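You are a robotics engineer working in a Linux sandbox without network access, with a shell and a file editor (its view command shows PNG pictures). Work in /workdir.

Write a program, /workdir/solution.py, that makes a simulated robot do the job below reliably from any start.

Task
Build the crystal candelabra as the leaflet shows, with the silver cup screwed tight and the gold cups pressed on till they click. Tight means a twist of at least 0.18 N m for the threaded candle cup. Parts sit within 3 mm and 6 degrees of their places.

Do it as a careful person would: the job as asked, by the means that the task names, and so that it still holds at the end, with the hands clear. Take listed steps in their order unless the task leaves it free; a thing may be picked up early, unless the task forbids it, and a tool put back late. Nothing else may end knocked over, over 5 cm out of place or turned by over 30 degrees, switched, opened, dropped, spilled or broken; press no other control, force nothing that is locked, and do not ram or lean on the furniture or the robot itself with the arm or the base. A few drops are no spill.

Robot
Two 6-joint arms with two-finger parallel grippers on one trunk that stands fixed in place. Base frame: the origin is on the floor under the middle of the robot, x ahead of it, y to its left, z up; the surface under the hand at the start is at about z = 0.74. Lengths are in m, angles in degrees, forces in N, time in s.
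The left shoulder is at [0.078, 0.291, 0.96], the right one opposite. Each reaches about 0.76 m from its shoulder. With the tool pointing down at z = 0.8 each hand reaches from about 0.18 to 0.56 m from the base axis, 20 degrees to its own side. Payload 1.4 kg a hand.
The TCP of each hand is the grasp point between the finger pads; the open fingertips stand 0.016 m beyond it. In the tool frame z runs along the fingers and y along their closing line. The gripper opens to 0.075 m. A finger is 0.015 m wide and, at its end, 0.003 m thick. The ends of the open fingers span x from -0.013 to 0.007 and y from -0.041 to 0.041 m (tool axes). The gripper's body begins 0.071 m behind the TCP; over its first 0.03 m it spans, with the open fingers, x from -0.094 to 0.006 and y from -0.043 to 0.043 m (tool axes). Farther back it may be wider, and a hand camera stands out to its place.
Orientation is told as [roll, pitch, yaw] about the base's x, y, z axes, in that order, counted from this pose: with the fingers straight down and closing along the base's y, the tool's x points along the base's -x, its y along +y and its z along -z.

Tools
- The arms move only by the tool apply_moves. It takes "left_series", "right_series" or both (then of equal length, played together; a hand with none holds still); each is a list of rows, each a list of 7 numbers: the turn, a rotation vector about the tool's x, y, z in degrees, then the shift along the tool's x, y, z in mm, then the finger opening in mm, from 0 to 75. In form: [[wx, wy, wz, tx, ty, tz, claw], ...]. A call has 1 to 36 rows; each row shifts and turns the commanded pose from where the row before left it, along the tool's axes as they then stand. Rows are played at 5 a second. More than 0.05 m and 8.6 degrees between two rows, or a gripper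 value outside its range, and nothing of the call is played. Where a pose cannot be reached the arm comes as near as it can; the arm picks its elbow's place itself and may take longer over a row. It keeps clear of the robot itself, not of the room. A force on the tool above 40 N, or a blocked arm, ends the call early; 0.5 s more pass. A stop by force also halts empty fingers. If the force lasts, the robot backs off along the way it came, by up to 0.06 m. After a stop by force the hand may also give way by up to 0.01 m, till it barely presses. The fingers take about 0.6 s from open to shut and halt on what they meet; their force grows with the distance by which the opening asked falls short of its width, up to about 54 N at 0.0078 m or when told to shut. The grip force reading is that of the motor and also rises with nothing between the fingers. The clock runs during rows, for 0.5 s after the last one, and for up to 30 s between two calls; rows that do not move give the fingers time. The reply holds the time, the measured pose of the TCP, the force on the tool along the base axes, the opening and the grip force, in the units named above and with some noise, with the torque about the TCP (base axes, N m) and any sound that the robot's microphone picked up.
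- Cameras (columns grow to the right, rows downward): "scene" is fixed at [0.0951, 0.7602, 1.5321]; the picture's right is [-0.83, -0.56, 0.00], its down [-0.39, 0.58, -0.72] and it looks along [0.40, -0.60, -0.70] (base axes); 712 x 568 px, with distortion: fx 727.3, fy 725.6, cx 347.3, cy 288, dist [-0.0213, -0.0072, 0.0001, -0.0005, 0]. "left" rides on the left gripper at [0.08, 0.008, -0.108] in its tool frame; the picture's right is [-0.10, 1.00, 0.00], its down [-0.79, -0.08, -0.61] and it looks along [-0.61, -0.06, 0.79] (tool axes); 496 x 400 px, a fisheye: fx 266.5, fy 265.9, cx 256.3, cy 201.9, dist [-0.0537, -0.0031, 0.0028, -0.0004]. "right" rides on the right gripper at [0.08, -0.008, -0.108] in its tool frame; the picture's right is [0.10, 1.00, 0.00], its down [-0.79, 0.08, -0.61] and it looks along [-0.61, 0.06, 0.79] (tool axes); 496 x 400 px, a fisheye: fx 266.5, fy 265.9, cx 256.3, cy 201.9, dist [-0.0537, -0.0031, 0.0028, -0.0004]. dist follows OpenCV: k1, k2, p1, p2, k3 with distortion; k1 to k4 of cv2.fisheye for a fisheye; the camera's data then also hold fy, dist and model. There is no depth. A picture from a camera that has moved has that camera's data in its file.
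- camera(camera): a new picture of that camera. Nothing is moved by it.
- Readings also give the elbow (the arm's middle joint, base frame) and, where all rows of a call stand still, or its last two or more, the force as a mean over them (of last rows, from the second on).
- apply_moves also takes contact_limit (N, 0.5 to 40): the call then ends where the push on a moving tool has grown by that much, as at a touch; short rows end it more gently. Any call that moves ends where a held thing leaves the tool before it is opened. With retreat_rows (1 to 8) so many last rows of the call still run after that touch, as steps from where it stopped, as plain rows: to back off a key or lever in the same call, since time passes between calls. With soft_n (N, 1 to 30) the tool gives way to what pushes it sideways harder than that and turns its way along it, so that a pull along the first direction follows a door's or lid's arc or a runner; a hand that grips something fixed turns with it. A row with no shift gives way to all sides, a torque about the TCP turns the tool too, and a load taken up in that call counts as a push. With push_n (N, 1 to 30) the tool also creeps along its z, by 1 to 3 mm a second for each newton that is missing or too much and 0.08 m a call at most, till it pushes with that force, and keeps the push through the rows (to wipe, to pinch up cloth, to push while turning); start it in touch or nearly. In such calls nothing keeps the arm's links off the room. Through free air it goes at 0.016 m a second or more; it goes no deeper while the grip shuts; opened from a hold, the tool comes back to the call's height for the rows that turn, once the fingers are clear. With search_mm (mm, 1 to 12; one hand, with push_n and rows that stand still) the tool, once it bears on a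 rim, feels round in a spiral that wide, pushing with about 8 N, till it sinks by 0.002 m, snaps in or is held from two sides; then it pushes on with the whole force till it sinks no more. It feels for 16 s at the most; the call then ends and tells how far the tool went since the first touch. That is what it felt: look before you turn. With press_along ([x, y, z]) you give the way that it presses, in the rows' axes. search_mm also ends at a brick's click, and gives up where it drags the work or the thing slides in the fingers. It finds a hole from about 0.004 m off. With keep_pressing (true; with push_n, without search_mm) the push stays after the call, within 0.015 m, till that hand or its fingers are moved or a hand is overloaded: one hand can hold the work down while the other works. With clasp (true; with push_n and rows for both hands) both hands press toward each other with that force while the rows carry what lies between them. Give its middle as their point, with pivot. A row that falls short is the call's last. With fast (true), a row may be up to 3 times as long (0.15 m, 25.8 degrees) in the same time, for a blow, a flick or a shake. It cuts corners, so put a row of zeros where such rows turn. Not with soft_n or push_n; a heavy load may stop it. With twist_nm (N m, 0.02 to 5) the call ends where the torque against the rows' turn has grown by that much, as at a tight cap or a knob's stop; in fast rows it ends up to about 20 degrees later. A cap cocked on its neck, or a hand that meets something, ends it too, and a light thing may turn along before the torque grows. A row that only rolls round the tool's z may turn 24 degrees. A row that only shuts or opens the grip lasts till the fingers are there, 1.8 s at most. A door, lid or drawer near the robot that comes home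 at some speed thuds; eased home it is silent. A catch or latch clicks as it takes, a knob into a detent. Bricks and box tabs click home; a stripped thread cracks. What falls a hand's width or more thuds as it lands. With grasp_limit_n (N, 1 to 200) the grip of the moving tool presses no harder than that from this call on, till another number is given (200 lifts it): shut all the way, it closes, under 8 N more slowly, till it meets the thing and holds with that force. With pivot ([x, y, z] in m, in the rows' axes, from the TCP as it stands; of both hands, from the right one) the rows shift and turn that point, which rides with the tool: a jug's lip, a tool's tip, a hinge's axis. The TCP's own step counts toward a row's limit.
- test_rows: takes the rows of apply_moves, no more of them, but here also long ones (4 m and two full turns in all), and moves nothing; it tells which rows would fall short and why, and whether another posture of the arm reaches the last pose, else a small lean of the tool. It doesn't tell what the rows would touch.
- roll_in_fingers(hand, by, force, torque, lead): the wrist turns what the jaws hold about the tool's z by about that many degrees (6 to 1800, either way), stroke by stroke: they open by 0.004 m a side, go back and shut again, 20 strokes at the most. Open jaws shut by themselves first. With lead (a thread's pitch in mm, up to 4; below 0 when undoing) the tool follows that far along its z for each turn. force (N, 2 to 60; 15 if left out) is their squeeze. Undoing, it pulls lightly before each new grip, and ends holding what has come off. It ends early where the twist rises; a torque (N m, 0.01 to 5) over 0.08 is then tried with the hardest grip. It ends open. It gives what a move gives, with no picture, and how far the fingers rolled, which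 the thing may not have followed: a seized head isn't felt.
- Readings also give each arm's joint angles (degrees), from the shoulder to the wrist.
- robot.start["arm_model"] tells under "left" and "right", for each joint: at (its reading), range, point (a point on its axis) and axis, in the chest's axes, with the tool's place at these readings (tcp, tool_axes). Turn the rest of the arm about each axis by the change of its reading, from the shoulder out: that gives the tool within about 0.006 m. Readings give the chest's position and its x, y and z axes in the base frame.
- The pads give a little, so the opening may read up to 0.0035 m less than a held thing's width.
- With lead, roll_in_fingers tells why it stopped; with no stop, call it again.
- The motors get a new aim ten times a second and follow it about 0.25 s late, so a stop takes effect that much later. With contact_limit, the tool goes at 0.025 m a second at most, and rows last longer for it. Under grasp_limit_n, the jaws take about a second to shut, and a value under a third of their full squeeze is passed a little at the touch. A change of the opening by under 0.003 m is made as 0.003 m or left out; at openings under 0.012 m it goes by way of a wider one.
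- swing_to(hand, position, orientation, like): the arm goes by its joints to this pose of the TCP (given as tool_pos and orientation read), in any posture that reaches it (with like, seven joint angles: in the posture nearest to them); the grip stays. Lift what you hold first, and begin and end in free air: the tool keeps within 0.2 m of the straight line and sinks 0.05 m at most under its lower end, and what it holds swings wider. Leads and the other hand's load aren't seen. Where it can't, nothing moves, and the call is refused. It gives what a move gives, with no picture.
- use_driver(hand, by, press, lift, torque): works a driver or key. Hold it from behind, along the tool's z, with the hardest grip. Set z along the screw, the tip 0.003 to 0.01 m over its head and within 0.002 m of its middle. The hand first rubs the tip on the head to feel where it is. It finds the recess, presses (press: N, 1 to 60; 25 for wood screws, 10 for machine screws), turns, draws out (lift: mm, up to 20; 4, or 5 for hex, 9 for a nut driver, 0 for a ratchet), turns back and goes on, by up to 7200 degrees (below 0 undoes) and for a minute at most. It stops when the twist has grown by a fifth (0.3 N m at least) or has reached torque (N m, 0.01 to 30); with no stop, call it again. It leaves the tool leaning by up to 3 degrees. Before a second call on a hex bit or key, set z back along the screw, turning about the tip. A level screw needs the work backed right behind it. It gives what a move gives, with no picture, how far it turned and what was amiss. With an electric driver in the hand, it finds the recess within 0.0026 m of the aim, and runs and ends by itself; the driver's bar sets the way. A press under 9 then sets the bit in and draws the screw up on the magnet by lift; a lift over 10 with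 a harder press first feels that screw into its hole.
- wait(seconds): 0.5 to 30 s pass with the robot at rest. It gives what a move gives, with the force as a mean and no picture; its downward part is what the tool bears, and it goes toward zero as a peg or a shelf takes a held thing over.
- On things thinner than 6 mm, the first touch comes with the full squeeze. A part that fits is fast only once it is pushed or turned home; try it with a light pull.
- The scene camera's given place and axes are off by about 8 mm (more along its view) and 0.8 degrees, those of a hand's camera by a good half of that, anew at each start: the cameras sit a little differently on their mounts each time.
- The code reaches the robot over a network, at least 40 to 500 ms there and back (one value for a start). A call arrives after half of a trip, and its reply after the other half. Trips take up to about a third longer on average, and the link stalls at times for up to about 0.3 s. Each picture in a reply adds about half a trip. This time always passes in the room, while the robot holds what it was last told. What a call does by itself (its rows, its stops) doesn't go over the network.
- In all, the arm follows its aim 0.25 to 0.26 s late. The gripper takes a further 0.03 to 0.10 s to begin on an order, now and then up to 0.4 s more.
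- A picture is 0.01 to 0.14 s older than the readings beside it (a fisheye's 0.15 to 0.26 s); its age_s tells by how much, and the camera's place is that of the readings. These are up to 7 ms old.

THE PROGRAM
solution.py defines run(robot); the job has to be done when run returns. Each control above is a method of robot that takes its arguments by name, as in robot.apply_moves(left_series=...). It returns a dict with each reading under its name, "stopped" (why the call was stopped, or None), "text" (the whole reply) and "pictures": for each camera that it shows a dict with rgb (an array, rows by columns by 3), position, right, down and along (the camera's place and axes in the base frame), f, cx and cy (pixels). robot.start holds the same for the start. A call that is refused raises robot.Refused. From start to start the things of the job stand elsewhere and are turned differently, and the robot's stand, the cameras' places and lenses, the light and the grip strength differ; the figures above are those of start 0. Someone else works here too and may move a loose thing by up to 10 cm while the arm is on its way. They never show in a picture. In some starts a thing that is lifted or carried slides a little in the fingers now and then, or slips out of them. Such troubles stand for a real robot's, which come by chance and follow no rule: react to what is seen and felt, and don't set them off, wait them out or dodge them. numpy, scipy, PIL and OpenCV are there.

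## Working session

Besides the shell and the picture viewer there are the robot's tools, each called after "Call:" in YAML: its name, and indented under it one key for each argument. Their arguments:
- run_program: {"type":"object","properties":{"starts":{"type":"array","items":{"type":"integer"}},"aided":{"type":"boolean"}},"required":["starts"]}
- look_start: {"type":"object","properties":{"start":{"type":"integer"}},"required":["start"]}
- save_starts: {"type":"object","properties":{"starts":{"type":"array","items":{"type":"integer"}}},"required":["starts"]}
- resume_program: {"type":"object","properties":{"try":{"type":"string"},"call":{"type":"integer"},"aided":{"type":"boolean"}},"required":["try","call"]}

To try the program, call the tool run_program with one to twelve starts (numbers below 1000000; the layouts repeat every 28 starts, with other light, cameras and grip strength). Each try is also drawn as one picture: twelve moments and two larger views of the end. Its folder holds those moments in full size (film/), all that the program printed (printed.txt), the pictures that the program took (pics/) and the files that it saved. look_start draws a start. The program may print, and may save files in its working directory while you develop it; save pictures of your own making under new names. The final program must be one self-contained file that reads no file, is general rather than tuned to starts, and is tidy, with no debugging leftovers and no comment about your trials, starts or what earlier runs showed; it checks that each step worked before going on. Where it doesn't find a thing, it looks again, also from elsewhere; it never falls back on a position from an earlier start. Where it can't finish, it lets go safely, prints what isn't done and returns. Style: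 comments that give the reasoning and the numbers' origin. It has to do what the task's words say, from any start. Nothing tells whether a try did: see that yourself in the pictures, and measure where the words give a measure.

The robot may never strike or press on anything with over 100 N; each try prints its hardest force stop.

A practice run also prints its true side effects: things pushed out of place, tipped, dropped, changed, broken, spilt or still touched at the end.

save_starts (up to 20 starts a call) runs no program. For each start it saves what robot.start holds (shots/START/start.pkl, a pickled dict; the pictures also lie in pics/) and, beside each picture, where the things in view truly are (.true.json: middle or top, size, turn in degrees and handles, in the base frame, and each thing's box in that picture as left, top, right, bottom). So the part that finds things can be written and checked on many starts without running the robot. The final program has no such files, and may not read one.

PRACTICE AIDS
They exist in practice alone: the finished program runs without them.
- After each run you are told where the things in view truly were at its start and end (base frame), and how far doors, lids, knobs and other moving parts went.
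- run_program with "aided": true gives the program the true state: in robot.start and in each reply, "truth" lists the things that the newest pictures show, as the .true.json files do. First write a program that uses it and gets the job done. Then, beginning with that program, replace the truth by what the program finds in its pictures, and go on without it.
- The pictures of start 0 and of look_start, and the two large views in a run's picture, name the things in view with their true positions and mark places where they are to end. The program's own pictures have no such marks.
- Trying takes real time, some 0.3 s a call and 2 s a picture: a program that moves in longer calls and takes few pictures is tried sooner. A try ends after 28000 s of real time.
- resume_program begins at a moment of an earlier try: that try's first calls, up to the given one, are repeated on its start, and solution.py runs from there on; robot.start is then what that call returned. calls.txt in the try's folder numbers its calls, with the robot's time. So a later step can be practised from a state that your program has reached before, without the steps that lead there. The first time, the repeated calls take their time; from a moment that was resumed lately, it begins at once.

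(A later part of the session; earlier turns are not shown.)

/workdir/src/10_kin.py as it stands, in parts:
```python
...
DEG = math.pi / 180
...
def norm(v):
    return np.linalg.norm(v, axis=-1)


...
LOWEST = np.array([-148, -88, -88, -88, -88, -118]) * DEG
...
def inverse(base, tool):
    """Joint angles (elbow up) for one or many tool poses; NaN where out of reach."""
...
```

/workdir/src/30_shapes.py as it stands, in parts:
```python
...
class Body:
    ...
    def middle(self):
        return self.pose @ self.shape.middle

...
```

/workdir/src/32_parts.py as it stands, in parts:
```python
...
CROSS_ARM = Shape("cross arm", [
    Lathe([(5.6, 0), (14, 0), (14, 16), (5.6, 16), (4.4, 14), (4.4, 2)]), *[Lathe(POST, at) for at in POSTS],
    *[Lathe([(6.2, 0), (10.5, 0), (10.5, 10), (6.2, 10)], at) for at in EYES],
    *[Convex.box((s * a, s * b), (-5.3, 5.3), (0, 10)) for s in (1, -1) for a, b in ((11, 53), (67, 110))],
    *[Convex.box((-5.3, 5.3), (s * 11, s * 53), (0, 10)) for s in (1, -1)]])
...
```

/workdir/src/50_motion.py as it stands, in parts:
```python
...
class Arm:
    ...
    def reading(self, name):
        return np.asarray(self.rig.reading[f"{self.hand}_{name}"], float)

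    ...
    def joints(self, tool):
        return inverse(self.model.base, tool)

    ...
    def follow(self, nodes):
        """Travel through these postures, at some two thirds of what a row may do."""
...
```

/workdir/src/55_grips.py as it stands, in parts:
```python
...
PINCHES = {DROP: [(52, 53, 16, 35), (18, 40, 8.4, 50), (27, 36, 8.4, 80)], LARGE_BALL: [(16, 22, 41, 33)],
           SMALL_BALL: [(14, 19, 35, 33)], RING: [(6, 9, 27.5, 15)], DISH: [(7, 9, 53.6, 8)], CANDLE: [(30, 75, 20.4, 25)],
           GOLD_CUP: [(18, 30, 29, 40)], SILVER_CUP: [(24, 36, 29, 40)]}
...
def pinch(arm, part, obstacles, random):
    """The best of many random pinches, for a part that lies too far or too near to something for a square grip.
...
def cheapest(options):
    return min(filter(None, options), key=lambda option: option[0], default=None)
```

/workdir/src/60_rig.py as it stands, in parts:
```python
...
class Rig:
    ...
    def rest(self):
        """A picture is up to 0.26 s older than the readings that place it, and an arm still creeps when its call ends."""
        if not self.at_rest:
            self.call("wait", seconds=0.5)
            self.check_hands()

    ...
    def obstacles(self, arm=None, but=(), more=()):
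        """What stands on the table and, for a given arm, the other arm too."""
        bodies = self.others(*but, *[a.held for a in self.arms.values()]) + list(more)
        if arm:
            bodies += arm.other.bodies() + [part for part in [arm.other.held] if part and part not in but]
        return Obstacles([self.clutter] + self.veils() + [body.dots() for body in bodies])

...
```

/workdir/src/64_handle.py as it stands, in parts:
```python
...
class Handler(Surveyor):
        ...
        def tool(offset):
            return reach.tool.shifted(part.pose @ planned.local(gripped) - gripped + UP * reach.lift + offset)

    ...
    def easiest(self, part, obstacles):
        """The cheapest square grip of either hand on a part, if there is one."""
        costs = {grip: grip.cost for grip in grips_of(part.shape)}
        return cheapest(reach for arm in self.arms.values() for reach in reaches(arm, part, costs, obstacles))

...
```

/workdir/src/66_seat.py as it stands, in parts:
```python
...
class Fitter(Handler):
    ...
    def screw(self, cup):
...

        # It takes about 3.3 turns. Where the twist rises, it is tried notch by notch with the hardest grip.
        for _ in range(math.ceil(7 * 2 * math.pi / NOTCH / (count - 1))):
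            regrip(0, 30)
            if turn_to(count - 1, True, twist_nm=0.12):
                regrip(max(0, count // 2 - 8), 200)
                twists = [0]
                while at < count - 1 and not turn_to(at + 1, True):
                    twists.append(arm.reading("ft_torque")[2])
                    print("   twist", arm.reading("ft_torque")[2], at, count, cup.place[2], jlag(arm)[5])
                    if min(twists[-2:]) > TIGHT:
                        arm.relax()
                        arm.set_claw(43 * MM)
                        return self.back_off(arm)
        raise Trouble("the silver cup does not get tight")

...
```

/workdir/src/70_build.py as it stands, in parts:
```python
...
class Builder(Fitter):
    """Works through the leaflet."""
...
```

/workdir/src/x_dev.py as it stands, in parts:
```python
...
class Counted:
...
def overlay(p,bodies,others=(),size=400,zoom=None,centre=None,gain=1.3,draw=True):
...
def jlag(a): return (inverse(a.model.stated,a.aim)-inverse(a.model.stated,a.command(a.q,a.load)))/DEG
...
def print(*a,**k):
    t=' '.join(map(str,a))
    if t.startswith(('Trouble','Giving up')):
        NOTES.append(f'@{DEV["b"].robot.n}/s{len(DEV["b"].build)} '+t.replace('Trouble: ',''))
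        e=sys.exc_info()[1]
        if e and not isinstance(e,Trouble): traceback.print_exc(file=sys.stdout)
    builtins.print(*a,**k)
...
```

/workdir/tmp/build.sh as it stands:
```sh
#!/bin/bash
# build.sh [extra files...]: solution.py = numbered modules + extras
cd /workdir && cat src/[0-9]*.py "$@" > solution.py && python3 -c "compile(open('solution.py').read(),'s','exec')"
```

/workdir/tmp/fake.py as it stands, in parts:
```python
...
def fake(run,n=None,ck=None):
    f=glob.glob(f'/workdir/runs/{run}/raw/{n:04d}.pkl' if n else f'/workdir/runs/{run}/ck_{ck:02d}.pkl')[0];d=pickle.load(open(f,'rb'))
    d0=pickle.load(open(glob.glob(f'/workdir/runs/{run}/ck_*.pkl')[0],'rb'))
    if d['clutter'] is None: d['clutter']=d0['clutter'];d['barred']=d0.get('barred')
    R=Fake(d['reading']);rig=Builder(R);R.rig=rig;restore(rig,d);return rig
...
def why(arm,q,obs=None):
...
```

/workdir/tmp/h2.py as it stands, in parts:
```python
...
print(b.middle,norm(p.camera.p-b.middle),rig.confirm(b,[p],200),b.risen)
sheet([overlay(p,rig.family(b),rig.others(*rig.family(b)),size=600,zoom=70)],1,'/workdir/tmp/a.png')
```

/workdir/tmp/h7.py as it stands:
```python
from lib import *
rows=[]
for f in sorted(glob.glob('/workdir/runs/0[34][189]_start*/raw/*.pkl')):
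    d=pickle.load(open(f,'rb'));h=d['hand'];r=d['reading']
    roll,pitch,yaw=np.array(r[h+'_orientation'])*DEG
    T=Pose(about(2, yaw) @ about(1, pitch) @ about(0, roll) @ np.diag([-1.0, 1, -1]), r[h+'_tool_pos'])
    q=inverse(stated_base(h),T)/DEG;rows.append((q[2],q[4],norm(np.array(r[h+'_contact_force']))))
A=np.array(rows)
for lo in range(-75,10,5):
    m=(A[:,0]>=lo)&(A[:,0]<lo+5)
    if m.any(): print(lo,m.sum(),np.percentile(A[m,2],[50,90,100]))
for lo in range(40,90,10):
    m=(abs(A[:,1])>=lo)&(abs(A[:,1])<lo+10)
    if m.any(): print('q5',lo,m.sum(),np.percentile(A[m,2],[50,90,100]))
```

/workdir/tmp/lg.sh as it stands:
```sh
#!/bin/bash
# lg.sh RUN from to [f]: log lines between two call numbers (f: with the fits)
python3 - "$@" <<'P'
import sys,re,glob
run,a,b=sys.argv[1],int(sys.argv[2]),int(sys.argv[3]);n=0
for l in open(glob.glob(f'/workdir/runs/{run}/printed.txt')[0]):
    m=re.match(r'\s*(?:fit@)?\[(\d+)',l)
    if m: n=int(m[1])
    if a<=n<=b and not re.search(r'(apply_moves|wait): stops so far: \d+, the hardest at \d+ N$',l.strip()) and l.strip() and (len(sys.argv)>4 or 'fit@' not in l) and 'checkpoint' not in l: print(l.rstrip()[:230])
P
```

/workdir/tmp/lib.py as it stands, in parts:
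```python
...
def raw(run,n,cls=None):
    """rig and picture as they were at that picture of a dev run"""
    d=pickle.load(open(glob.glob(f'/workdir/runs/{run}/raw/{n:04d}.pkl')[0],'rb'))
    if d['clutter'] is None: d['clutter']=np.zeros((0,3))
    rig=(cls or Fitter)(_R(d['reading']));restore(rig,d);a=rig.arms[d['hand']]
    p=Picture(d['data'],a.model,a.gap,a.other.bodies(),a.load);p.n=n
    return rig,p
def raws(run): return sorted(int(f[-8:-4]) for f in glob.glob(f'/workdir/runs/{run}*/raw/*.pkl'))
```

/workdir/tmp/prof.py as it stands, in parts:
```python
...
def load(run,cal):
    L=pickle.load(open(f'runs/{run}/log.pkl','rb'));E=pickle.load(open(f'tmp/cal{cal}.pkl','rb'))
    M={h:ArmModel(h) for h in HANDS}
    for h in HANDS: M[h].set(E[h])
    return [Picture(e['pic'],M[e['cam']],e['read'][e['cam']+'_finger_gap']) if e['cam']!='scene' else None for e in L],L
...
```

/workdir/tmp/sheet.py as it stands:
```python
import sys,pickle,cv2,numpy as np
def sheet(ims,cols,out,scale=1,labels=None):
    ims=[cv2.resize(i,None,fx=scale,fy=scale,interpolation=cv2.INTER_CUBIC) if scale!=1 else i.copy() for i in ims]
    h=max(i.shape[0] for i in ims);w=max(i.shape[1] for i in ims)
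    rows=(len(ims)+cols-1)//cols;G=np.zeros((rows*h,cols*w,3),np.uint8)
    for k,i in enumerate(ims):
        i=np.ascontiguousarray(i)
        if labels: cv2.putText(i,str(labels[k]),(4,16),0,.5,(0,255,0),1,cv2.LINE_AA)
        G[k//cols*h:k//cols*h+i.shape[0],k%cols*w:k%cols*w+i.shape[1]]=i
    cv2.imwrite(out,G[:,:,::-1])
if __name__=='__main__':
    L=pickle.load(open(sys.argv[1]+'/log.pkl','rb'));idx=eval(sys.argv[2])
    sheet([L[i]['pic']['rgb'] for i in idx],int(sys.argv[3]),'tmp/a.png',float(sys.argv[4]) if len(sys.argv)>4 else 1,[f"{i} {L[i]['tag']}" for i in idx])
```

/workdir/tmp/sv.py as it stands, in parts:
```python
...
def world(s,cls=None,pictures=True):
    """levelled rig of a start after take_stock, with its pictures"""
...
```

```bash
cd /workdir/tmp; export OMP_NUM_THREADS=1 OPENBLAS_NUM_THREADS=1; python3 h7.py; cat > i1.py <<'E'
from sv import *
import lib,sys
for s in map(int,sys.argv[1:]):
    rig=world(s,Builder,pictures=False);obs=rig.obstacles()
    for p in rig.parts:
        if p.shape not in PINCHES or p.host: continue
        near=min(rig.arms.values(),key=lambda a:norm(a.model.base.p-p.middle))
        if norm((near.model.base.p-p.middle)[:2])<0.58: continue
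        out=[]
        for lim in (-70,-60,-54):
            LOWEST[2]=lim*DEG
            r=rig.easiest(p,obs)
            if not r or r.cost>2.5: r=cheapest([r,pinch(near,p,obs,rig.random)])
            out.append(f'{r.cost:.1f}{"s" if r.grip.square else "p"} q3={r.arm.joints(r.tool)[2]/DEG:.0f}' if r else 'none')
        print(s,p,np.round(p.middle[:2],3),round(norm((near.model.base.p-p.middle)[:2]),3),out,flush=True)
E
(timeout 560 python3 i1.py $(seq 0 13) > i1a.txt 2>&1 &  timeout 560 python3 i1.py $(seq 14 27) > i1b.txt 2>&1; wait); cat i1a.txt i1b.txt
```

```text
-75 2 [1.3  1.64 1.73]
-70 12 [3.6  4.71 6.08]
-65 12 [3.2  5.93 6.13]
-60 29 [4.71 6.26 7.02]
-55 59 [4.39 6.25 7.82]
-50 90 [4.32 6.31 7.72]
-45 78 [ 3.26  5.51 13.76]
-40 100 [3.44 5.42 6.91]
-35 120 [ 2.84  4.8  15.  ]
-30 112 [ 3.34  5.29 16.08]
-25 187 [ 2.83  4.24 16.9 ]
-20 156 [ 2.51  4.03 15.83]
-15 168 [2.22 3.86 5.11]
-10 213 [ 2.23  3.65 15.98]
-5 129 [ 1.77  3.2  15.32]
0 208 [1.95 3.3  4.45]
5 215 [1.91 3.06 4.1 ]
q5 40 291 [1.43 3.02 6.1 ]
q5 50 132 [1.78 3.6  6.63]
q5 60 95 [1.52 3.06 4.99]
q5 70 39 [1.45 3.12 4.07]
0 drop [0.63 0.45] 0.597 ['0.9p q3=-55', '1.0p q3=-39', '1.0p q3=-42']
0 drop [0.63 0.45] 0.597 ['0.7p q3=-56', '1.0p q3=-42', '1.0p q3=-41']
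1 large ball [0.64 0.15] 0.603 ['0.3s q3=-20', '0.3s q3=-20', '0.3s q3=-20']
1 drop [0.7  0.47] 0.661 ['1.1p q3=-44', '0.8p q3=-47', '0.9p q3=-43']
1 drop [0.7  0.47] 0.662 ['0.8p q3=-58', '0.8p q3=-48', '1.1p q3=-42']
1 drop [0.64 0.07] 0.624 ['0.7s q3=-51', '0.7s q3=-33', '0.7s q3=-33']
2 spacer ring [0.6  0.09] 0.59 ['0.7s q3=-22', '0.7s q3=-22', '0.7s q3=-22']
2 small ball [ 0.6 -0. ] 0.617 ['0.2s q3=-39', '0.2s q3=-39', '0.2s q3=-39']
2 gold cup [ 0.65 -0.35] 0.587 ['2.1s q3=-55', '2.1s q3=-46', '2.1s q3=-39']
2 silver cup [ 0.74 -0.33] 0.675 ['1.0s q3=-54', '1.5s q3=-54', '1.6s q3=-39']
3 small ball [0.65 0.45] 0.616 ['0.3s q3=-45', '0.3s q3=-45', '0.3s q3=-31']
4 large ball [0.66 0.45] 0.617 ['0.3s q3=-56', '0.3s q3=-39', '0.3s q3=-39']
7 large ball [0.7  0.35] 0.641 ['1.1s q3=-60', '1.5s q3=-44', '1.6s q3=-44']
9 small ball [0.66 0.27] 0.607 ['0.2s q3=-50', '0.2s q3=-32', '0.2s q3=-32']
9 gold cup [ 0.64 -0.37] 0.583 ['1.8s q3=-31', '1.8s q3=-31', '1.8s q3=-31']
9 drop [ 0.64 -0.1 ] 0.615 ['1.4p q3=-9', '1.7p q3=-12', '1.7p q3=-16']
9 large ball [0.77 0.16] 0.732 ['4.7p q3=-61', 'none', 'none']
11 spacer ring [0.62 0.52] 0.588 ['0.7s q3=-37', '0.7s q3=-37', '0.7s q3=-37']
12 gold cup [ 0.62 -0.12] 0.599 ['1.1s q3=-60', '2.0s q3=-48', '1.1p q3=-41']
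12 drop [0.65 0.4 ] 0.605 ['2.1p q3=-56', '2.8p q3=-50', '2.9p q3=-38']
13 small ball [0.68 0.31] 0.615 ['0.4s q3=-50', '0.5s q3=-50', '1.2s q3=-50']
15 small ball [0.73 0.38] 0.664 ['0.3s q3=-45', '0.3s q3=-45', '0.4s q3=-45']
15 large ball [0.62 0.09] 0.593 ['0.2s q3=-39', '0.2s q3=-39', '0.2s q3=-39']
16 large ball [0.63 0.08] 0.616 ['0.2s q3=-38', '0.2s q3=-38', '0.2s q3=-38']
17 small ball [0.66 0.07] 0.634 ['0.2s q3=-53', '0.3s q3=-35', '0.3s q3=-35']
17 gold cup [ 0.63 -0.12] 0.597 ['2.2s q3=-32', '2.2s q3=-32', '2.2s q3=-32']
18 large ball [0.6  0.06] 0.583 ['0.2s q3=-33', '0.2s q3=-33', '0.2s q3=-33']
18 gold cup [ 0.59 -0.03] 0.598 ['0.9s q3=-10', '0.9s q3=-10', '0.9s q3=-10']
18 gold cup [ 0.59 -0.03] 0.598 ['0.9s q3=-10', '0.9s q3=-10', '0.9s q3=-10']
20 drop [ 0.59 -0.03] 0.591 ['1.2s q3=-20', '1.2s q3=-20', '1.2s q3=-20']
21 drop [0.71 0.34] 0.639 ['2.4s q3=-61', '0.7p q3=-47', '1.0p q3=-32']
21 drop [0.71 0.34] 0.639 ['2.4s q3=-61', '1.2p q3=-40', '0.9p q3=-43']
22 spacer ring [ 0.6  -0.08] 0.587 ['0.7s q3=-11', '0.7s q3=-11', '0.7s q3=-11']
22 large ball [0.74 0.32] 0.68 ['1.2s q3=-58', '2.3s q3=-58', '1.0p q3=-43']
22 drop [0.67 0.2 ] 0.625 ['1.7p q3=-56', '2.1p q3=-48', '2.8p q3=-25']
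23 drop [0.65 0.4 ] 0.598 ['1.3s q3=-41', '1.3s q3=-41', '1.3s q3=-26']
23 drop [0.65 0.4 ] 0.598 ['1.3s q3=-41', '1.3s q3=-41', '1.3s q3=-26']
23 drop [0.67 0.33] 0.612 ['2.0p q3=-58', '2.1p q3=-50', '1.7p q3=-40']
24 large ball [0.6  0.06] 0.589 ['0.2s q3=-47', '0.2s q3=-32', '0.2s q3=-32']
25 small ball [0.64 0.22] 0.583 ['0.2s q3=-52', '0.3s q3=-33', '0.3s q3=-33']
25 drop [0.74 0.23] 0.683 ['2.8p q3=-57', '2.7p q3=-51', '3.1p q3=-41']
26 large ball [0.58 0.03] 0.587 ['0.2s q3=-52', '0.2s q3=-33', '0.2s q3=-33']
26 drop [0.69 0.39] 0.636 ['0.8s q3=-49', '0.9s q3=-49', '1.6s q3=-49']
27 spacer ring [0.64 0.53] 0.616 ['0.7s q3=-37', '0.7s q3=-37', '0.7s q3=-37']
27 large ball [0.7  0.42] 0.642 ['0.4s q3=-54', '0.9s q3=-54', '1.4s q3=-39']
```

```bash
cd /workdir; cat > tmp/e_elbow.py <<'E'
def run(robot):
    r=Counted(robot);rig=Builder(r);arm=rig.arms['left']
    def post(q3,pitch,yaw=60):
        # wrist level with the shoulder or a little above: nothing is near
        q=np.array([yaw,0,q3,0,0,0])*DEG;q[1]=(38-q3/2+pitch[0])*DEG;q[3]=pitch[1]*DEG-q[1]-q[2];return q
    for pitch in ((0,45),(-4,70)):
        arm.follow([arm.q,post(-20,pitch)])
        for q3 in (-40,-20,-48,-20,-54,-20,-58,-20,-62,-20,-66,-20,-70,-20):
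            q=post(q3,pitch)
            try: arm.follow([arm.q,q]);s=''
            except Trouble as e: s=str(e)[:60]
            f=arm.reading('contact_force');rig.rest()
            builtins.print(pitch,q3,'got',round(arm.q[2]/DEG,1),'z',round(arm.tool.p[2],3),'F',f,arm.reading('contact_force'),'jlag',jlag(arm),s)
E
tmp/build.sh src/x_dev.py tmp/e_elbow.py; : > tmp/CK
```

```text
(no output)
```

Call:
run_program:
  starts: [12]

```text
start 12: the program ran to its end; ended at 85 s after 58 calls; force stops 0; side effects: pane block was pushed out of place; picture: runs/044_start12/film.png
truly, at the start (base frame, m): candelabra foot middle [0.438, -0.011, 0.825], turned -178.0 degrees; large crystal ball middle [0.442, 0.554, 0.757], turned -89.0 degrees; spacer ring middle [0.362, 0.119, 0.747], turned 87.0 degrees; large crystal ball middle [0.601, 0.175, 0.757], turned -69.0 degrees; cross arm middle [0.333, 0.3, 0.761], turned 80.0 degrees; small crystal ball middle [0.495, 0.174, 0.755], turned -47.0 degrees; drip dish middle [0.425, -0.136, 0.746], turned 40.0 degrees; drip dish middle [0.391, -0.286, 0.746], turned -121.0 degrees; drip dish middle [0.282, 0.0, 0.746], turned 63.0 degrees; taper candle middle [0.553, -0.054, 0.798], turned -87.0 degrees; taper candle middle [0.556, -0.116, 0.798], turned -87.0 degrees; taper candle middle [0.559, -0.178, 0.798], turned -87.0 degrees; crystal drop middle [0.48, 0.348, 0.746], turned -98.0 degrees; crystal drop middle [0.477, 0.429, 0.746], turned -100.0 degrees; crystal drop middle [0.728, 0.402, 0.746], turned -2.0 degrees; crystal drop middle [0.673, 0.398, 0.746], turned -6.0 degrees
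truly, at the end (base frame, m): candelabra foot middle [0.438, -0.011, 0.825], turned -178.0 degrees; large crystal ball middle [0.442, 0.554, 0.757], turned -89.0 degrees; spacer ring middle [0.362, 0.119, 0.747], turned 87.0 degrees; large crystal ball middle [0.601, 0.175, 0.757], turned -69.0 degrees; cross arm middle [0.333, 0.3, 0.761], turned 80.0 degrees; small crystal ball middle [0.495, 0.174, 0.755], turned -47.0 degrees; drip dish middle [0.425, -0.136, 0.746], turned 40.0 degrees; drip dish middle [0.391, -0.286, 0.746], turned -121.0 degrees; drip dish middle [0.282, 0.0, 0.746], turned 63.0 degrees; taper candle middle [0.553, -0.054, 0.798], turned -87.0 degrees; taper candle middle [0.556, -0.116, 0.798], turned -87.0 degrees; taper candle middle [0.559, -0.178, 0.798], turned -87.0 degrees; crystal drop middle [0.48, 0.348, 0.746], turned -98.0 degrees; crystal drop middle [0.477, 0.429, 0.746], turned -100.0 degrees; crystal drop middle [0.728, 0.402, 0.746], turned -2.0 degrees; crystal drop middle [0.673, 0.398, 0.746], turned -6.0 degrees
5) -20 got -19.5 z 0.875 F [4.3 4.3 1.6] [ 2.8  4.6 -0.1] jlag [-0.05  0.09 -0.49  1.14  0.18  0.1 ] 
(0, 45) -58 got -57.5 z 0.884 F [-2.8 -6.1 -0.3] [-2.9 -5.4 -0.7] jlag [ 0.09  0.31 -0.5  -0.12 -0.27  0.06] 
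(0, 45) -20 got -20.9 z 0.874 F [2.7 4.8 2. ] [2.6 4.3 1.2] jlag [ 0.08 -0.56  0.93 -0.32 -0.09 -0.02] 
(0, 45) -62 got -64.9 z 0.883 F [-3.3 -5.4 -0.1] [-2.6 -4.4  0.5] jlag [ 0.02 -1.57  2.9  -1.64 -0.25 -0.05] 
(0, 45) -20 got -20.7 z 0.876 F [ 2.5  5.  -0.4] [2.2 4.4 1.5] jlag [-0.17 -0.27  0.68 -0.16  0.27  0.02] 
(0, 45) -66 got -68.9 z 0.885 F [-2.2 -3.8  0.5] [-1.8 -3.1  0.4] jlag [-0.12 -1.29  2.86 -1.68  0.09  0.19] 
(0, 45) -20 got -20.2 z 0.876 F [ 3.3  6.2 -0.1] [3.3 4.1 1.4] jlag [-0.05 -0.04  0.24  0.24  0.06  0.03] 
(0, 45) -70 got -63.3 z 0.885 F [-3.5 -6.9  0.8] [-3.2 -5.1 -1.7] jlag [ 0.17  3.46 -6.67  2.89 -0.13  0.12] 
(0, 45) -20 got -20.1 z 0.874 F [ 3.3  5.2 -0.4] [3.7 4.9 0.5] jlag [ 0.24 -0.05  0.13 -0.03 -0.11  0.1 ] 
(-4, 70) -40 got -39.8 z 0.872 F [-1.8 -6.1 -0.7] [-2.3 -4.7 -0.7] jlag [ 0.1   0.02 -0.22 -0.09  0.06  0.1 ] 
(-4, 70) -20 got -20.2 z 0.862 F [0.6 0.3 0.2] [1.7 2.9 0.7] jlag [ 0.07 -0.22  0.17 -0.8   0.1  -0.03] 
(-4, 70) -48 got -47.5 z 0.877 F [-3.  -4.8 -0.7] [-1.8 -3.6 -0.4] jlag [-0.02  0.4  -0.46  0.06 -0.14  0.07] 
(-4, 70) -20 got -19.5 z 0.861 F [ 2.3  3.1 -0.1] [ 2.4  3.2 -1.2] jlag [-0.1   0.01 -0.52  0.26  0.13 -0.09] 
(-4, 70) -54 got -55.4 z 0.878 F [-1.3 -4.8  0. ] [-3.1 -4.1 -1.3] jlag [-0.07 -0.54  1.39 -0.94 -0.12  0.03] 
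(-4, 70) -20 got -20.1 z 0.862 F [2.3 4.  0.1] [ 1.7  2.9 -0.2] jlag [ 0.05 -0.3   0.1  -0.04 -0.09 -0.05] 
(-4, 70) -58 got -58.1 z 0.877 F [-2.6 -6.2 -1.2] [-2.4 -4.7 -1. ] jlag [ 0.09 -0.08  0.08 -0.   -0.14  0.08] 
(-4, 70) -20 got -20.0 z 0.861 F [2.9 3.4 0.1] [ 1.8  3.5 -0.2] jlag [ 0.05 -0.28  0.   -0.57 -0.09 -0.05] 
(-4, 70) -62 got -61.0 z 0.879 F [-3.3 -5.2 -0.1] [-2.8 -5.4 -0.7] jlag [ 0.    0.58 -1.02  0.83 -0.15  0.1 ] 
(-4, 70) -20 got -20.6 z 0.863 F [ 2.9  4.5 -0.2] [ 1.6  2.3 -0.3] jlag [-0.29 -0.46  0.6  -0.39  0.16 -0.18] 
(-4, 70) -66 got -63.5 z 0.882 F [-2.2 -4.5 -0.2] [-2.4 -5.5 -0.4] jlag [-0.23  1.68 -2.53  1.34  0.01 -0.3 ] 
(-4, 70) -20 got -19.9 z 0.861 F [2.4 3.5 1.6] [1.8 4.3 0.3] jlag [-0.15 -0.24 -0.1  -0.31  0.21 -0.33] 
(-4, 70) -70 got -66.5 z 0.879 F [-2.6 -3.2  0.6] [-1.1 -3.2  0. ] jlag [ 0.1   1.85 -3.48  1.92 -0.07 -0.1 ] 
(-4, 70) -20 got -19.8 z 0.861 F [3.5 4.2 0.2] [ 3.1  4.  -0.1] jlag [-0.15 -0.2  -0.17 -0.37  0.01 -0.33]
```

```bash
cd /workdir; head -20 runs/044_start12/printed.txt | cut -c1-200; grep -il "pane" -r shots/*/pics/*.true.json start0 2>/dev/null | head; ls runs/044_start12/film
```

```text
(0, 45) -40 got -39.9 z 0.882 F [-3.4 -6.  -0.8] [-2.6 -4.3  0.1] jlag [-0.04  0.08 -0.13  0.56  0.17  0.11] 
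(0, 45) -20 got -20.6 z 0.874 F [3.6 4.1 0.1] [2.7 4.  1.2] jlag [-0.02 -0.48  0.58  0.45  0.14  0.05] 
(0, 45) -48 got -47.6 z 0.884 F [-2.9 -6.2  0.4] [-2.9 -5.4 -1. ] jlag [-0.07  0.34 -0.45  0.3   0.1   0.09] 
(0, 45) -20 got -19.4 z 0.875 F [3.2 4.6 1.2] [ 2.9  3.8 -0.1] jlag [-0.07  0.18 -0.6   1.37  0.12  0.16] 
(0, 45) -54 got -50.7 z 0.883 F [-2.5 -5.9 -0.1] [-1.7 -5.5 -0.8] jlag [ 0.09  1.65 -3.34  1.68  0.01  0.27] 
(0, 45) -20 got -19.5 z 0.875 F [4.3 4.3 1.6] [ 2.8  4.6 -0.1] jlag [-0.05  0.09 -0.49  1.14  0.18  0.1 ] 
(0, 45) -58 got -57.5 z 0.884 F [-2.8 -6.1 -0.3] [-2.9 -5.4 -0.7] jlag [ 0.09  0.31 -0.5  -0.12 -0.27  0.06] 
(0, 45) -20 got -20.9 z 0.874 F [2.7 4.8 2. ] [2.6 4.3 1.2] jlag [ 0.08 -0.56  0.93 -0.32 -0.09 -0.02] 
(0, 45) -62 got -64.9 z 0.883 F [-3.3 -5.4 -0.1] [-2.6 -4.4  0.5] jlag [ 0.02 -1.57  2.9  -1.64 -0.25 -0.05] 
(0, 45) -20 got -20.7 z 0.876 F [ 2.5  5.  -0.4] [2.2 4.4 1.5] jlag [-0.17 -0.27  0.68 -0.16  0.27  0.02] 
(0, 45) -66 got -68.9 z 0.885 F [-2.2 -3.8  0.5] [-1.8 -3.1  0.4] jlag [-0.12 -1.29  2.86 -1.68  0.09  0.19] 
(0, 45) -20 got -20.2 z 0.876 F [ 3.3  6.2 -0.1] [3.3 4.1 1.4] jlag [-0.05 -0.04  0.24  0.24  0.06  0.03] 
(0, 45) -70 got -63.3 z 0.885 F [-3.5 -6.9  0.8] [-3.2 -5.1 -1.7] jlag [ 0.17  3.46 -6.67  2.89 -0.13  0.12] 
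(0, 45) -20 got -20.1 z 0.874 F [ 3.3  5.2 -0.4] [3.7 4.9 0.5] jlag [ 0.24 -0.05  0.13 -0.03 -0.11  0.1 ] 
(-4, 70) -40 got -39.8 z 0.872 F [-1.8 -6.1 -0.7] [-2.3 -4.7 -0.7] jlag [ 0.1   0.02 -0.22 -0.09  0.06  0.1 ] 
(-4, 70) -20 got -20.2 z 0.862 F [0.6 0.3 0.2] [1.7 2.9 0.7] jlag [ 0.07 -0.22  0.17 -0.8   0.1  -0.03] 
(-4, 70) -48 got -47.5 z 0.877 F [-3.  -4.8 -0.7] [-1.8 -3.6 -0.4] jlag [-0.02  0.4  -0.46  0.06 -0.14  0.07] 
(-4, 70) -20 got -19.5 z 0.861 F [ 2.3  3.1 -0.1] [ 2.4  3.2 -1.2] jlag [-0.1   0.01 -0.52  0.26  0.13 -0.09] 
(-4, 70) -54 got -55.4 z 0.878 F [-1.3 -4.8  0. ] [-3.1 -4.1 -1.3] jlag [-0.07 -0.54  1.39 -0.94 -0.12  0.03] 
(-4, 70) -20 got -20.1 z 0.862 F [2.3 4.  0.1] [ 1.7  2.9 -0.2] jlag [ 0.05 -0.3   0.1  -0.04 -0.09 -0.05] 
00_0s.png
01_6s.png
02_17s.png
03_23s.png
04_34s.png
05_40s.png
06_51s.png
07_57s.png
08_68s.png
09_74s.png
10_85s.png
11_85s.png
```

View /workdir/runs/044_start12/film.png

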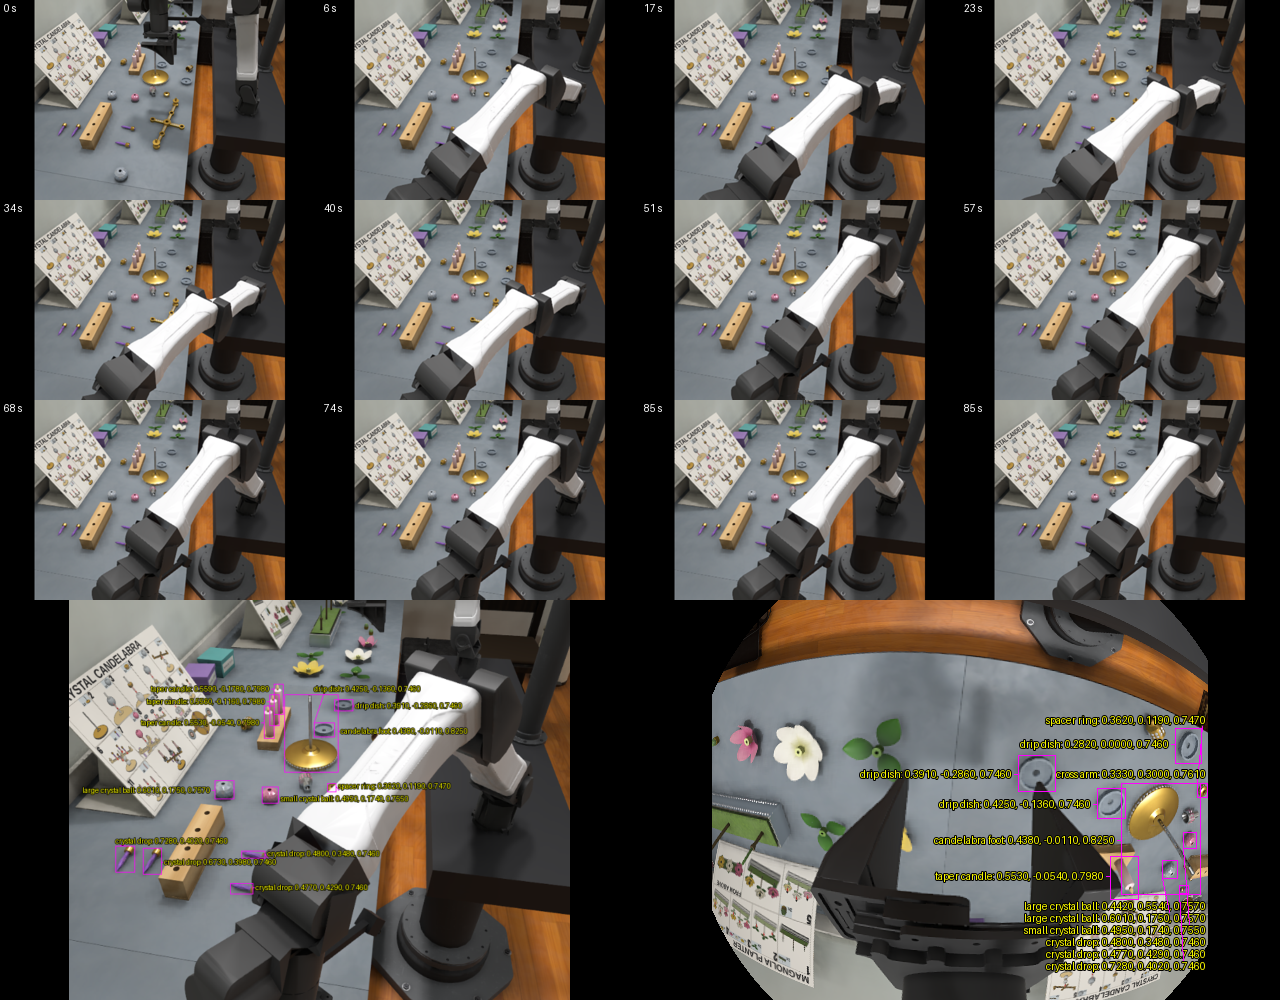

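```bash
cd /workdir/tmp; export OMP_NUM_THREADS=1 OPENBLAS_NUM_THREADS=1; cat > i2.py <<'E'
from fake import *
for n in (500,523,526,594,615,619,621,625,630,633):
    try: rig=fake('041_start12',n)
    except IndexError: print(n,'none');continue
    a=rig.arms['left'];rd=inverse(a.model.stated,a.read)
    print(n,'read',rd/DEG,'true',a.q/DEG,'aim-read',(inverse(a.model.stated,a.aim)-rd)/DEG,a.reading('contact_force'),a.reading('joint angles'),why(a,a.q))
print(rig.arms['left'].model.errors[:6]/DEG)
E
python3 i2.py
```

```text
500 none
523 read [ 10.15  69.81 -62.35  62.76   2.79 -81.12] true [  9.93  70.98 -63.06  68.18   5.22 -81.33] aim-read [-0.04 -1.07 -2.14 -1.41  0.52  0.15] [-4.7 -0.3 -3.2] [-10.2  69.9   0.   27.4  62.9  92.8  81.1] ([(30.9, 'finger', 'empty block'), (61.5, 'finger', 'empty block'), (68.9, 'finger', 'drop')], 'slack', 25.0)
526 read [ 10.7   72.46 -57.05  51.78   2.75 -80.97] true [ 10.48  73.65 -57.75  57.22   5.18 -81.18] aim-read [-0.03 -0.69  0.19 -1.17  0.38  0.53] [3.  0.7 0.1] [-10.7  72.5   0.   32.9  51.8  92.7  81. ] ([(20.1, 'finger', 'empty block'), (25.1, 'finger', 'drop'), (25.1, 'finger', 'drop')], 'slack', 31.2)
594 none
615 none
619 read [ 16.96  64.64 -44.83  27.94 -41.2   57.67] true [ 16.74  65.82 -45.52  33.5  -38.51  57.46] aim-read [ 0.04  0.53 -1.03  0.61 -0.57  0.59] [0.3 0.3 0.2] [-17.   64.7   0.   45.   28.1  48.8 -57.7] ([(40.8, 'camera', 'empty block'), (42.4, 'finger', 'empty block'), (48.7, 'palm', 'empty block')], 'slack', 43.4)
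621 none
625 read [  1.93  70.05 -58.61  35.04  32.   -53.13] true [  1.71  71.25 -59.3   40.63  34.26 -53.34] aim-read [ 0.03  2.99 -6.9   3.99  0.68 -0.79] [ 6.7 -0.7  0.6] [ -1.9  70.1   0.   31.4  35.1 122.1  53.2] ([(9.3, 'wrist', 'clutter'), (26.1, 'finger', 'clutter'), (27.1, 'palm', 'clutter')], 'slack', 29.6)
630 read [ 17.93  65.14 -43.59  26.71 -44.56  64.48] true [ 17.72  66.32 -44.28  32.26 -41.85  64.27] aim-read [ 0.09 -0.01 -0.96  0.08 -0.68  0.33] [ 4.4  1.7 -0.5] [-17.9  65.    0.   46.7  26.5  45.5 -64.5] ([(35.4, 'finger', 'empty block'), (41.1, 'palm', 'empty block'), (43.9, 'camera', 'empty block')], 'slack', 43.7)
633 read [ 18.14  67.04 -34.14  15.22 -44.88  65.02] true [ 17.92  68.22 -34.84  20.77 -42.17  64.81] aim-read [ 0.11  0.11 -0.47 -0.21 -0.49  0.03] [0.9 0.1 0.9] [-18.1  67.    0.   56.   15.   45.2 -65. ] ([(4.2, 'finger', 'empty block'), (9.7, 'palm', 'empty block'), (20.3, 'finger', 'drop')], 'slack', 43.4)
[-0.22  0.45 -0.95  5.14  2.45 -0.21]
```

```bash
cd /workdir/tmp; export OMP_NUM_THREADS=1 OPENBLAS_NUM_THREADS=1; python3 h8.py | head -60; python3 -c "
import pickle
d=pickle.load(open('/workdir/shots/12/start.pkl','rb'))
for j in d['arm_model']['left']['joints'] if isinstance(d['arm_model']['left'],dict) and 'joints' in d['arm_model']['left'] else [d['arm_model']['left']]: print(j)
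"
```

```text
0 read -81.0 75.9 true -80.9 75.9
1 read -49.3 79.1 true -49.5 80.4
2 read -72.5 81.6 true -72.8 81.0
3 read -79.5 87.1 true -77.7 88.8
4 read -77.7 78.4 true -76.0 77.5
5 read -112.3 113.9 true -114.7 115.0
038_start1/raw/0659.pklr read 86.7 true 88.8 lag -0.2 [18.16 34.9 ]
039_start8/raw/0104.pklr read 86.5 true 88.7 lag 0.2 [ 7.8  31.87]
039_start5/raw/0103.pklr read 87.1 true 88.7 lag -0.3 [ -8.39 -30.38]
039_start9/raw/0497.pklr read 86.5 true 88.6 lag 0.4 [-64.29 -51.32]
039_start5/raw/0503.pklr read 86.9 true 88.5 lag -0.0 [-1.91 -3.95]
041_start12/raw/0368.pkll read 82.1 true 87.2 lag -1.7 [-39.5  -81.38]
038_start1/raw/0081.pkll read 86.3 true 87.0 lag -0.0 [ 3.16 19.46]
041_start12/raw/0350.pkll read 80.9 true 86.1 lag 6.2 [-33.49 -74.13]
038_start1/raw/0523.pklr read 83.8 true 86.0 lag -0.2 [-21.23 -45.75]
038_start3/raw/0520.pkll read 85.6 true 85.5 lag 0.2 [-33.8   -3.05]
041_start11/raw/0546.pkll read 81.7 true 85.4 lag 0.0 [-44.66 -42.59]
041_start15/raw/0120.pklr read 86.6 true 85.3 lag -0.4 [-0.73 -2.92]
038_start2/raw/0658.pklr read 83.6 true 85.1 lag 0.2 [30.9  95.92]
038_start1/raw/0528.pklr read 82.5 true 84.6 lag -0.2 [-22.08 -46.26]
039_start9/raw/0301.pkll read 86.0 true 84.6 lag 0.4 [-22.93 -47.98]
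039_start7/raw/0650.pklr read 84.7 true 84.5 lag 0.0 [ 0.99 -0.23]
041_start13/raw/0353.pkll read 85.5 true 84.5 lag -0.2 [-17.68 -35.01]
038_start1/raw/0602.pklr read 82.2 true 84.4 lag 0.1 [39.26 58.57]
039_start8/raw/0377.pkll read 81.3 true 84.4 lag -0.2 [ 7.37 22.63]
041_start15/raw/0377.pkll read 82.8 true 84.2 lag 0.1 [ -43.7  -114.71]
039_start5/raw/0589.pklr read 82.7 true 84.2 lag 1.2 [74.63 30.61]
041_start12/raw/0345.pkll read 78.9 true 84.0 lag -0.2 [-34.93 -73.4 ]
041_start16/raw/0944.pklr read 77.8 true 84.0 lag 0.2 [ 0.94 10.06]
041_start12/raw/0472.pkll read 78.2 true 83.4 lag 0.2 [-35.22 -74.35]
039_start8/raw/0385.pkll read 80.1 true 83.2 lag 0.0 [ 7.83 22.37]
039_start10/raw/0631.pkll read 78.3 true 83.0 lag -0.0 [  -1.   -107.22]
041_start13/raw/0383.pkll read 83.8 true 82.8 lag 0.2 [-1.55 -4.24]
038_start1/raw/0380.pkll read 82.1 true 82.8 lag -0.0 [ 0.2  -1.19]
041_start12/raw/0565.pkll read 77.2 true 82.3 lag -0.0 [30.16 58.06]
039_start9/raw/0487.pklr read 80.0 true 82.2 lag 0.3 [-65.21 -57.73]
038_start1/raw/0659.pkll read 81.4 true 82.1 lag -4.0 [-44.    50.01]
039_start6/raw/0194.pkll read 77.7 true 81.9 lag -0.4 [ -4.05 -31.79]
041_start15/raw/0144.pkll read 80.3 true 81.8 lag 0.4 [-0.69 -0.05]
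041_start14/raw/0311.pkll read 79.1 true 81.6 lag 1.1 [20.3  55.76]
041_start14/raw/0305.pkll read 79.0 true 81.4 lag 1.0 [19.84 55.28]
041_start15/raw/0331.pkll read 79.7 true 81.4 lag 0.6 [-4.56 48.45]
038_start2/raw/0081.pklr read 79.6 true 81.2 lag 0.8 [1.09 1.61]
038_start1/raw/0562.pklr read 79.0 true 81.2 lag 0.2 [1.42 5.69]
039_start7/raw/0428.pkll read 79.1 true 81.1 lag 0.0 [46.18 52.18]
039_start9/raw/0491.pklr read 78.7 true 80.9 lag 0.3 [-65.17 -56.93]
038_start1/raw/0585.pklr read 78.2 true 80.4 lag 0.0 [ 4.9  16.83]
038_start2/raw/0536.pkll read 81.6 true 80.3 lag -0.4 [  -0.9  -103.14]
041_start11/raw/0614.pkll read 76.5 true 80.3 lag 0.0 [25.02 45.1 ]
039_start5/raw/0081.pkll read 78.8 true 80.3 lag 0.4 [-1.3 29.9]
039_start6/raw/0322.pkll read 76.2 true 80.2 lag -0.2 [  8.37 -88.81]
039_start10/raw/0471.pkll read 75.4 true 80.0 lag 0.0 [32.09 64.61]
041_start12/raw/0484.pkll read 74.8 true 79.9 lag 0.2 [-37.01 -69.08]
039_start8/raw/0272.pkll read 76.4 true 79.6 lag -0.7 [-37.18 -72.67]
039_start7/raw/0452.pkll read 77.4 true 79.5 lag 0.0 [28.7  57.14]
039_start8/raw/0546.pkll read 76.1 true 79.4 lag 0.7 [ -0.48 -97.52]
039_start6/raw/0198.pkll read 75.2 true 79.3 lag -0.6 [ -4.29 -31.91]
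039_start5/raw/0569.pklr read 77.9 true 79.3 lag 0.9 [-5.78 -9.97]
041_start16/raw/0688.pkll read 78.4 true 79.3 lag -0.0 [ -0.21 -99.01]
039_start9/raw/0501.pklr read 76.9 true 79.3 lag -0.2 [   0.83 -100.55]
{'at': [13.21, 9.58, 0.0, 87.2, 82.68, 90.29, 12.93], 'range': [[-148.0, 173.0], [-88.0, 118.0], [0.0, 0.0], [2.0, 175.0], [-88.0, 88.0], [2.0, 178.0], [-118.0, 118.0]], 'point': [[0.06, 0.3, -0.0409], [0.0795, 0.2954, 0.0], [0.0795, 0.2954, 0.0], [0.1223, 0.2854, 0.2603], [0.366, 0.2282, 0.291], [0.4051, 0.219, 0.2173], [0.3671, 0.2281, 0.1817]], 'axis': [[0.0, 0.0, -1.0], [0.2285, 0.9735, 0.0], [0.0, 0.0, 0.0], [0.2285, 0.9735, 0.0], [0.2285, 0.9735, 0.0], [0.9735, -0.2285, 0.0095], [-0.0104, -0.0027, 0.9999]], 'slides': [False, False, False, False, False, False, False], 'tcp': [0.3244, 0.2287, 0.0502], 'tool_axes': [[-0.9999, 0.0048, -0.0103], [0.0048, 1.0, 0.0028], [0.0104, 0.0027, -0.9999]]}Exception ignored on flushing sys.stdout:
BrokenPipeError: [Errno 32] Broken pipe
```

```bash
cd /workdir; tmp/lg.sh 041_start12 318 357 f | cut -c1-200; cd tmp; rm -f a.png; python3 - <<'E'
from fake import *
for n in (345,346,349,350,354,355,362,363):
    try: rig=fake('041_start12',n)
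    except IndexError: print(n,'none');continue
    a=rig.arms['left'];rd=inverse(a.model.stated,a.read)
    print(n,'read',rd/DEG,'aim-read',(inverse(a.model.stated,a.aim)-rd)/DEG,a.reading('contact_force'),a.reading('ft_torque'),why(a,a.q))
ims=[]
for n in raws('041_start12'):
    if 344<=n<=364:
        rig,p=raw('041_start12',n,Builder);arm=[x for x in rig.parts if x.shape is CROSS_ARM][0]
        im=overlay(p,[arm]+[a.held for a in rig.arms.values() if a.held],size=420,zoom=170);cv2.putText(im,f'{n} {p.hand}',(3,14),0,.5,(255,255,0),1);ims.append(im)
sheet(ims[:8],4,'/workdir/tmp/a.png')
E
```

```text
[318] lined [-0.13 -0.26  3.59] tilt 0.1
[319] lower 6.6 short 1.8 lag [-0.51  0.33 -0.65] z 167.7
[320] lower 6.8 short -0.5 lag [-0.55 -0.33 -0.14] z 160.5
[321] lower 40.0 short 2.2 lag [-1.4  -0.35 -2.58] z 122.7
[322] lower 12.5 short -0.8 lag [-1.55  0.46 -1.79] z 109.4
   fit@[327, 328] foot s=0.44 n=997 d=[ 0.05 -0.02 -0.24] r=[0. 0. 0.]
   fit@[327, 328] cross arm s=0.46 n=3416 d=[-0.71  0.01  0.13] r=[-0.01 -0.23  0.04]; foot s=0.39 n=162 d=[-0.16 -0.1   0.  ] r=[0. 0. 0.]
[328] locate cross arm 0.46 [-0.47  0.11  0.13] 0.2
##### 5 drop
[328] TAKE drop at [0.47 0.35] left cost 2.0 pitch -36 z52 spot [ 3.  11.5] lean 49 lift 0.0
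   fit@[331] candle block s=0.63 n=465 d=[1.34 2.3  0.  ] r=[ 0.    0.   -0.38]
   fit@[331] drop s=0.43 n=193 d=[1.3  2.09 0.  ] r=[ 0.   0.  -0.6]
   fit@[334] candle block s=0.56 n=445 d=[2.47 3.75 0.  ] r=[ 0.    0.   -0.41]
   fit@[334] drop s=0.40 n=192 d=[-1.49  1.61  0.  ] r=[ 0.   0.  -0.2]
[338] closed True 14.4 lag [-0.43  0.13 -1.17]
   fit@[341] drop s=0.36 n=133 d=[-0.03 -0.14 -0.05] r=[-0.03 -0.13  0.01]
[343] line_up left [-0.  0.  0.]
   fit@[345, 346] foot s=0.43 n=1061 d=[ 0.59 -0.27  0.8 ] r=[0. 0. 0.]; cross arm s=0.49 n=4185 d=[-0.13 -0.4   0.62] r=[ 0.09 -0.    0.03]
   fit@[345, 346, 346] drop s=0.53 n=707 d=[-0.25  0.22 -0.63] r=[-4.04  0.56 -0.09]
   fit@[345, 346, 346] drop s=0.47 n=707 d=[-0.04  0.57 -1.3 ] r=[-2.58  0.09 -0.17]
   fit@[345, 346, 346] drop s=0.49 n=701 d=[-0.1   0.4  -0.85] r=[-4.71 -0.36 -0.1 ]
   fit@[345, 346, 346] drop s=0.48 n=701 d=[-0.53 -0.08 -0.08] r=[-3.72  0.57 -0.14]
   fit@[345, 346] drop s=0.54 n=422 d=[-0.32 -0.12  0.03] r=[-0.42  0.21 -0.02]; cross arm s=0.59 n=343 d=[ 0.48  0.13 -0.22] r=[0. 0. 0.]
   fit@[349, 350] drop s=0.57 n=381 d=[1.45 0.76 0.06] r=[ 0.88 -0.86  0.1 ]; cross arm s=0.52 n=483 d=[-0.71 -0.06 -0.09] r=[0. 0. 0.]
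   [351] apply_moves: left hand out of reach, approached as far as the arm can: row 2 (row 2: joint 4 at its end (1 is at the shoulder); short by 0.006 m and 3.0 degrees)
   [353] apply_moves: left hand out of reach, approached as far as the arm can: row 2 (row 2: joint 4 at its end (1 is at the shoulder); short by 0.005 m and 3.0 degrees)
   [356] apply_moves: left hand out of reach, approached as far as the arm can: row 1 (row 1: joint 4 at its end (1 is at the shoulder); short by 0.003 m and 1.0 degrees)
[357] lined [ 0.3  -0.64  0.2 ] tilt 1.5
345 read [-26.53  48.34 -31.76  78.85 -37.7  -73.19] aim-read [-0.08 -0.12  0.01 -0.19 -0.51 -0.35] [ 3.4 -1.8 -0.2] [ 0.04  0.   -0.03] ([(16.0, 'cargo', 'cross arm'), (38.3, 'finger', 'o.palm'), (38.6, 'finger', 'foot')], 'slack', 9.1)
346 read [-26.53  48.34 -31.76  78.85 -37.7  -73.19] aim-read [-0.08 -0.12  0.01 -0.19 -0.51 -0.35] [ 3.4 -1.8 -0.2] [ 0.04  0.   -0.03] ([(16.0, 'cargo', 'cross arm'), (38.3, 'finger', 'o.palm'), (38.6, 'finger', 'foot')], 'slack', 9.1)
349 read [-26.96  54.29 -41.89  80.95 -36.26 -73.92] aim-read [-0.08  0.27 -0.06  6.25  0.19 -0.61] [-5.8  2.3 -2.2] [-0.28 -0.44 -0.02] ([(18.1, 'cargo', 'cross arm'), (32.2, 'finger', 'o.finger'), (35.6, 'finger', 'o.finger')], 'slack', 7.0)
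350 read [-26.96  54.29 -41.89  80.95 -36.26 -73.92] aim-read [-0.08  0.27 -0.06  6.25  0.19 -0.61] [-5.8  2.3 -2.2] [-0.28 -0.44 -0.02] ([(18.1, 'cargo', 'cross arm'), (32.2, 'finger', 'o.finger'), (35.6, 'finger', 'o.finger')], 'slack', 7.0)
354 none
355 none
362 read [-26.89  52.28 -36.15  81.8  -36.9  -75.12] aim-read [ 0.   -0.01 -0.    0.05 -0.12  0.  ] [-6.3  2.  -2. ] [-0.25 -0.5  -0.01] ([(1.2, 'cargo', 'cross arm'), (33.1, 'finger', 'o.finger'), (39.1, 'cargo', 'foot')], 'slack', 6.2)
363 read [-26.89  52.28 -36.15  81.8  -36.9  -75.12] aim-read [ 0.   -0.01 -0.    0.05 -0.12  0.  ] [-6.3  2.  -2. ] [-0.25 -0.5  -0.01] ([(1.2, 'cargo', 'cross arm'), (33.1, 'finger', 'o.finger'), (39.1, 'cargo', 'foot')], 'slack', 6.2)
```

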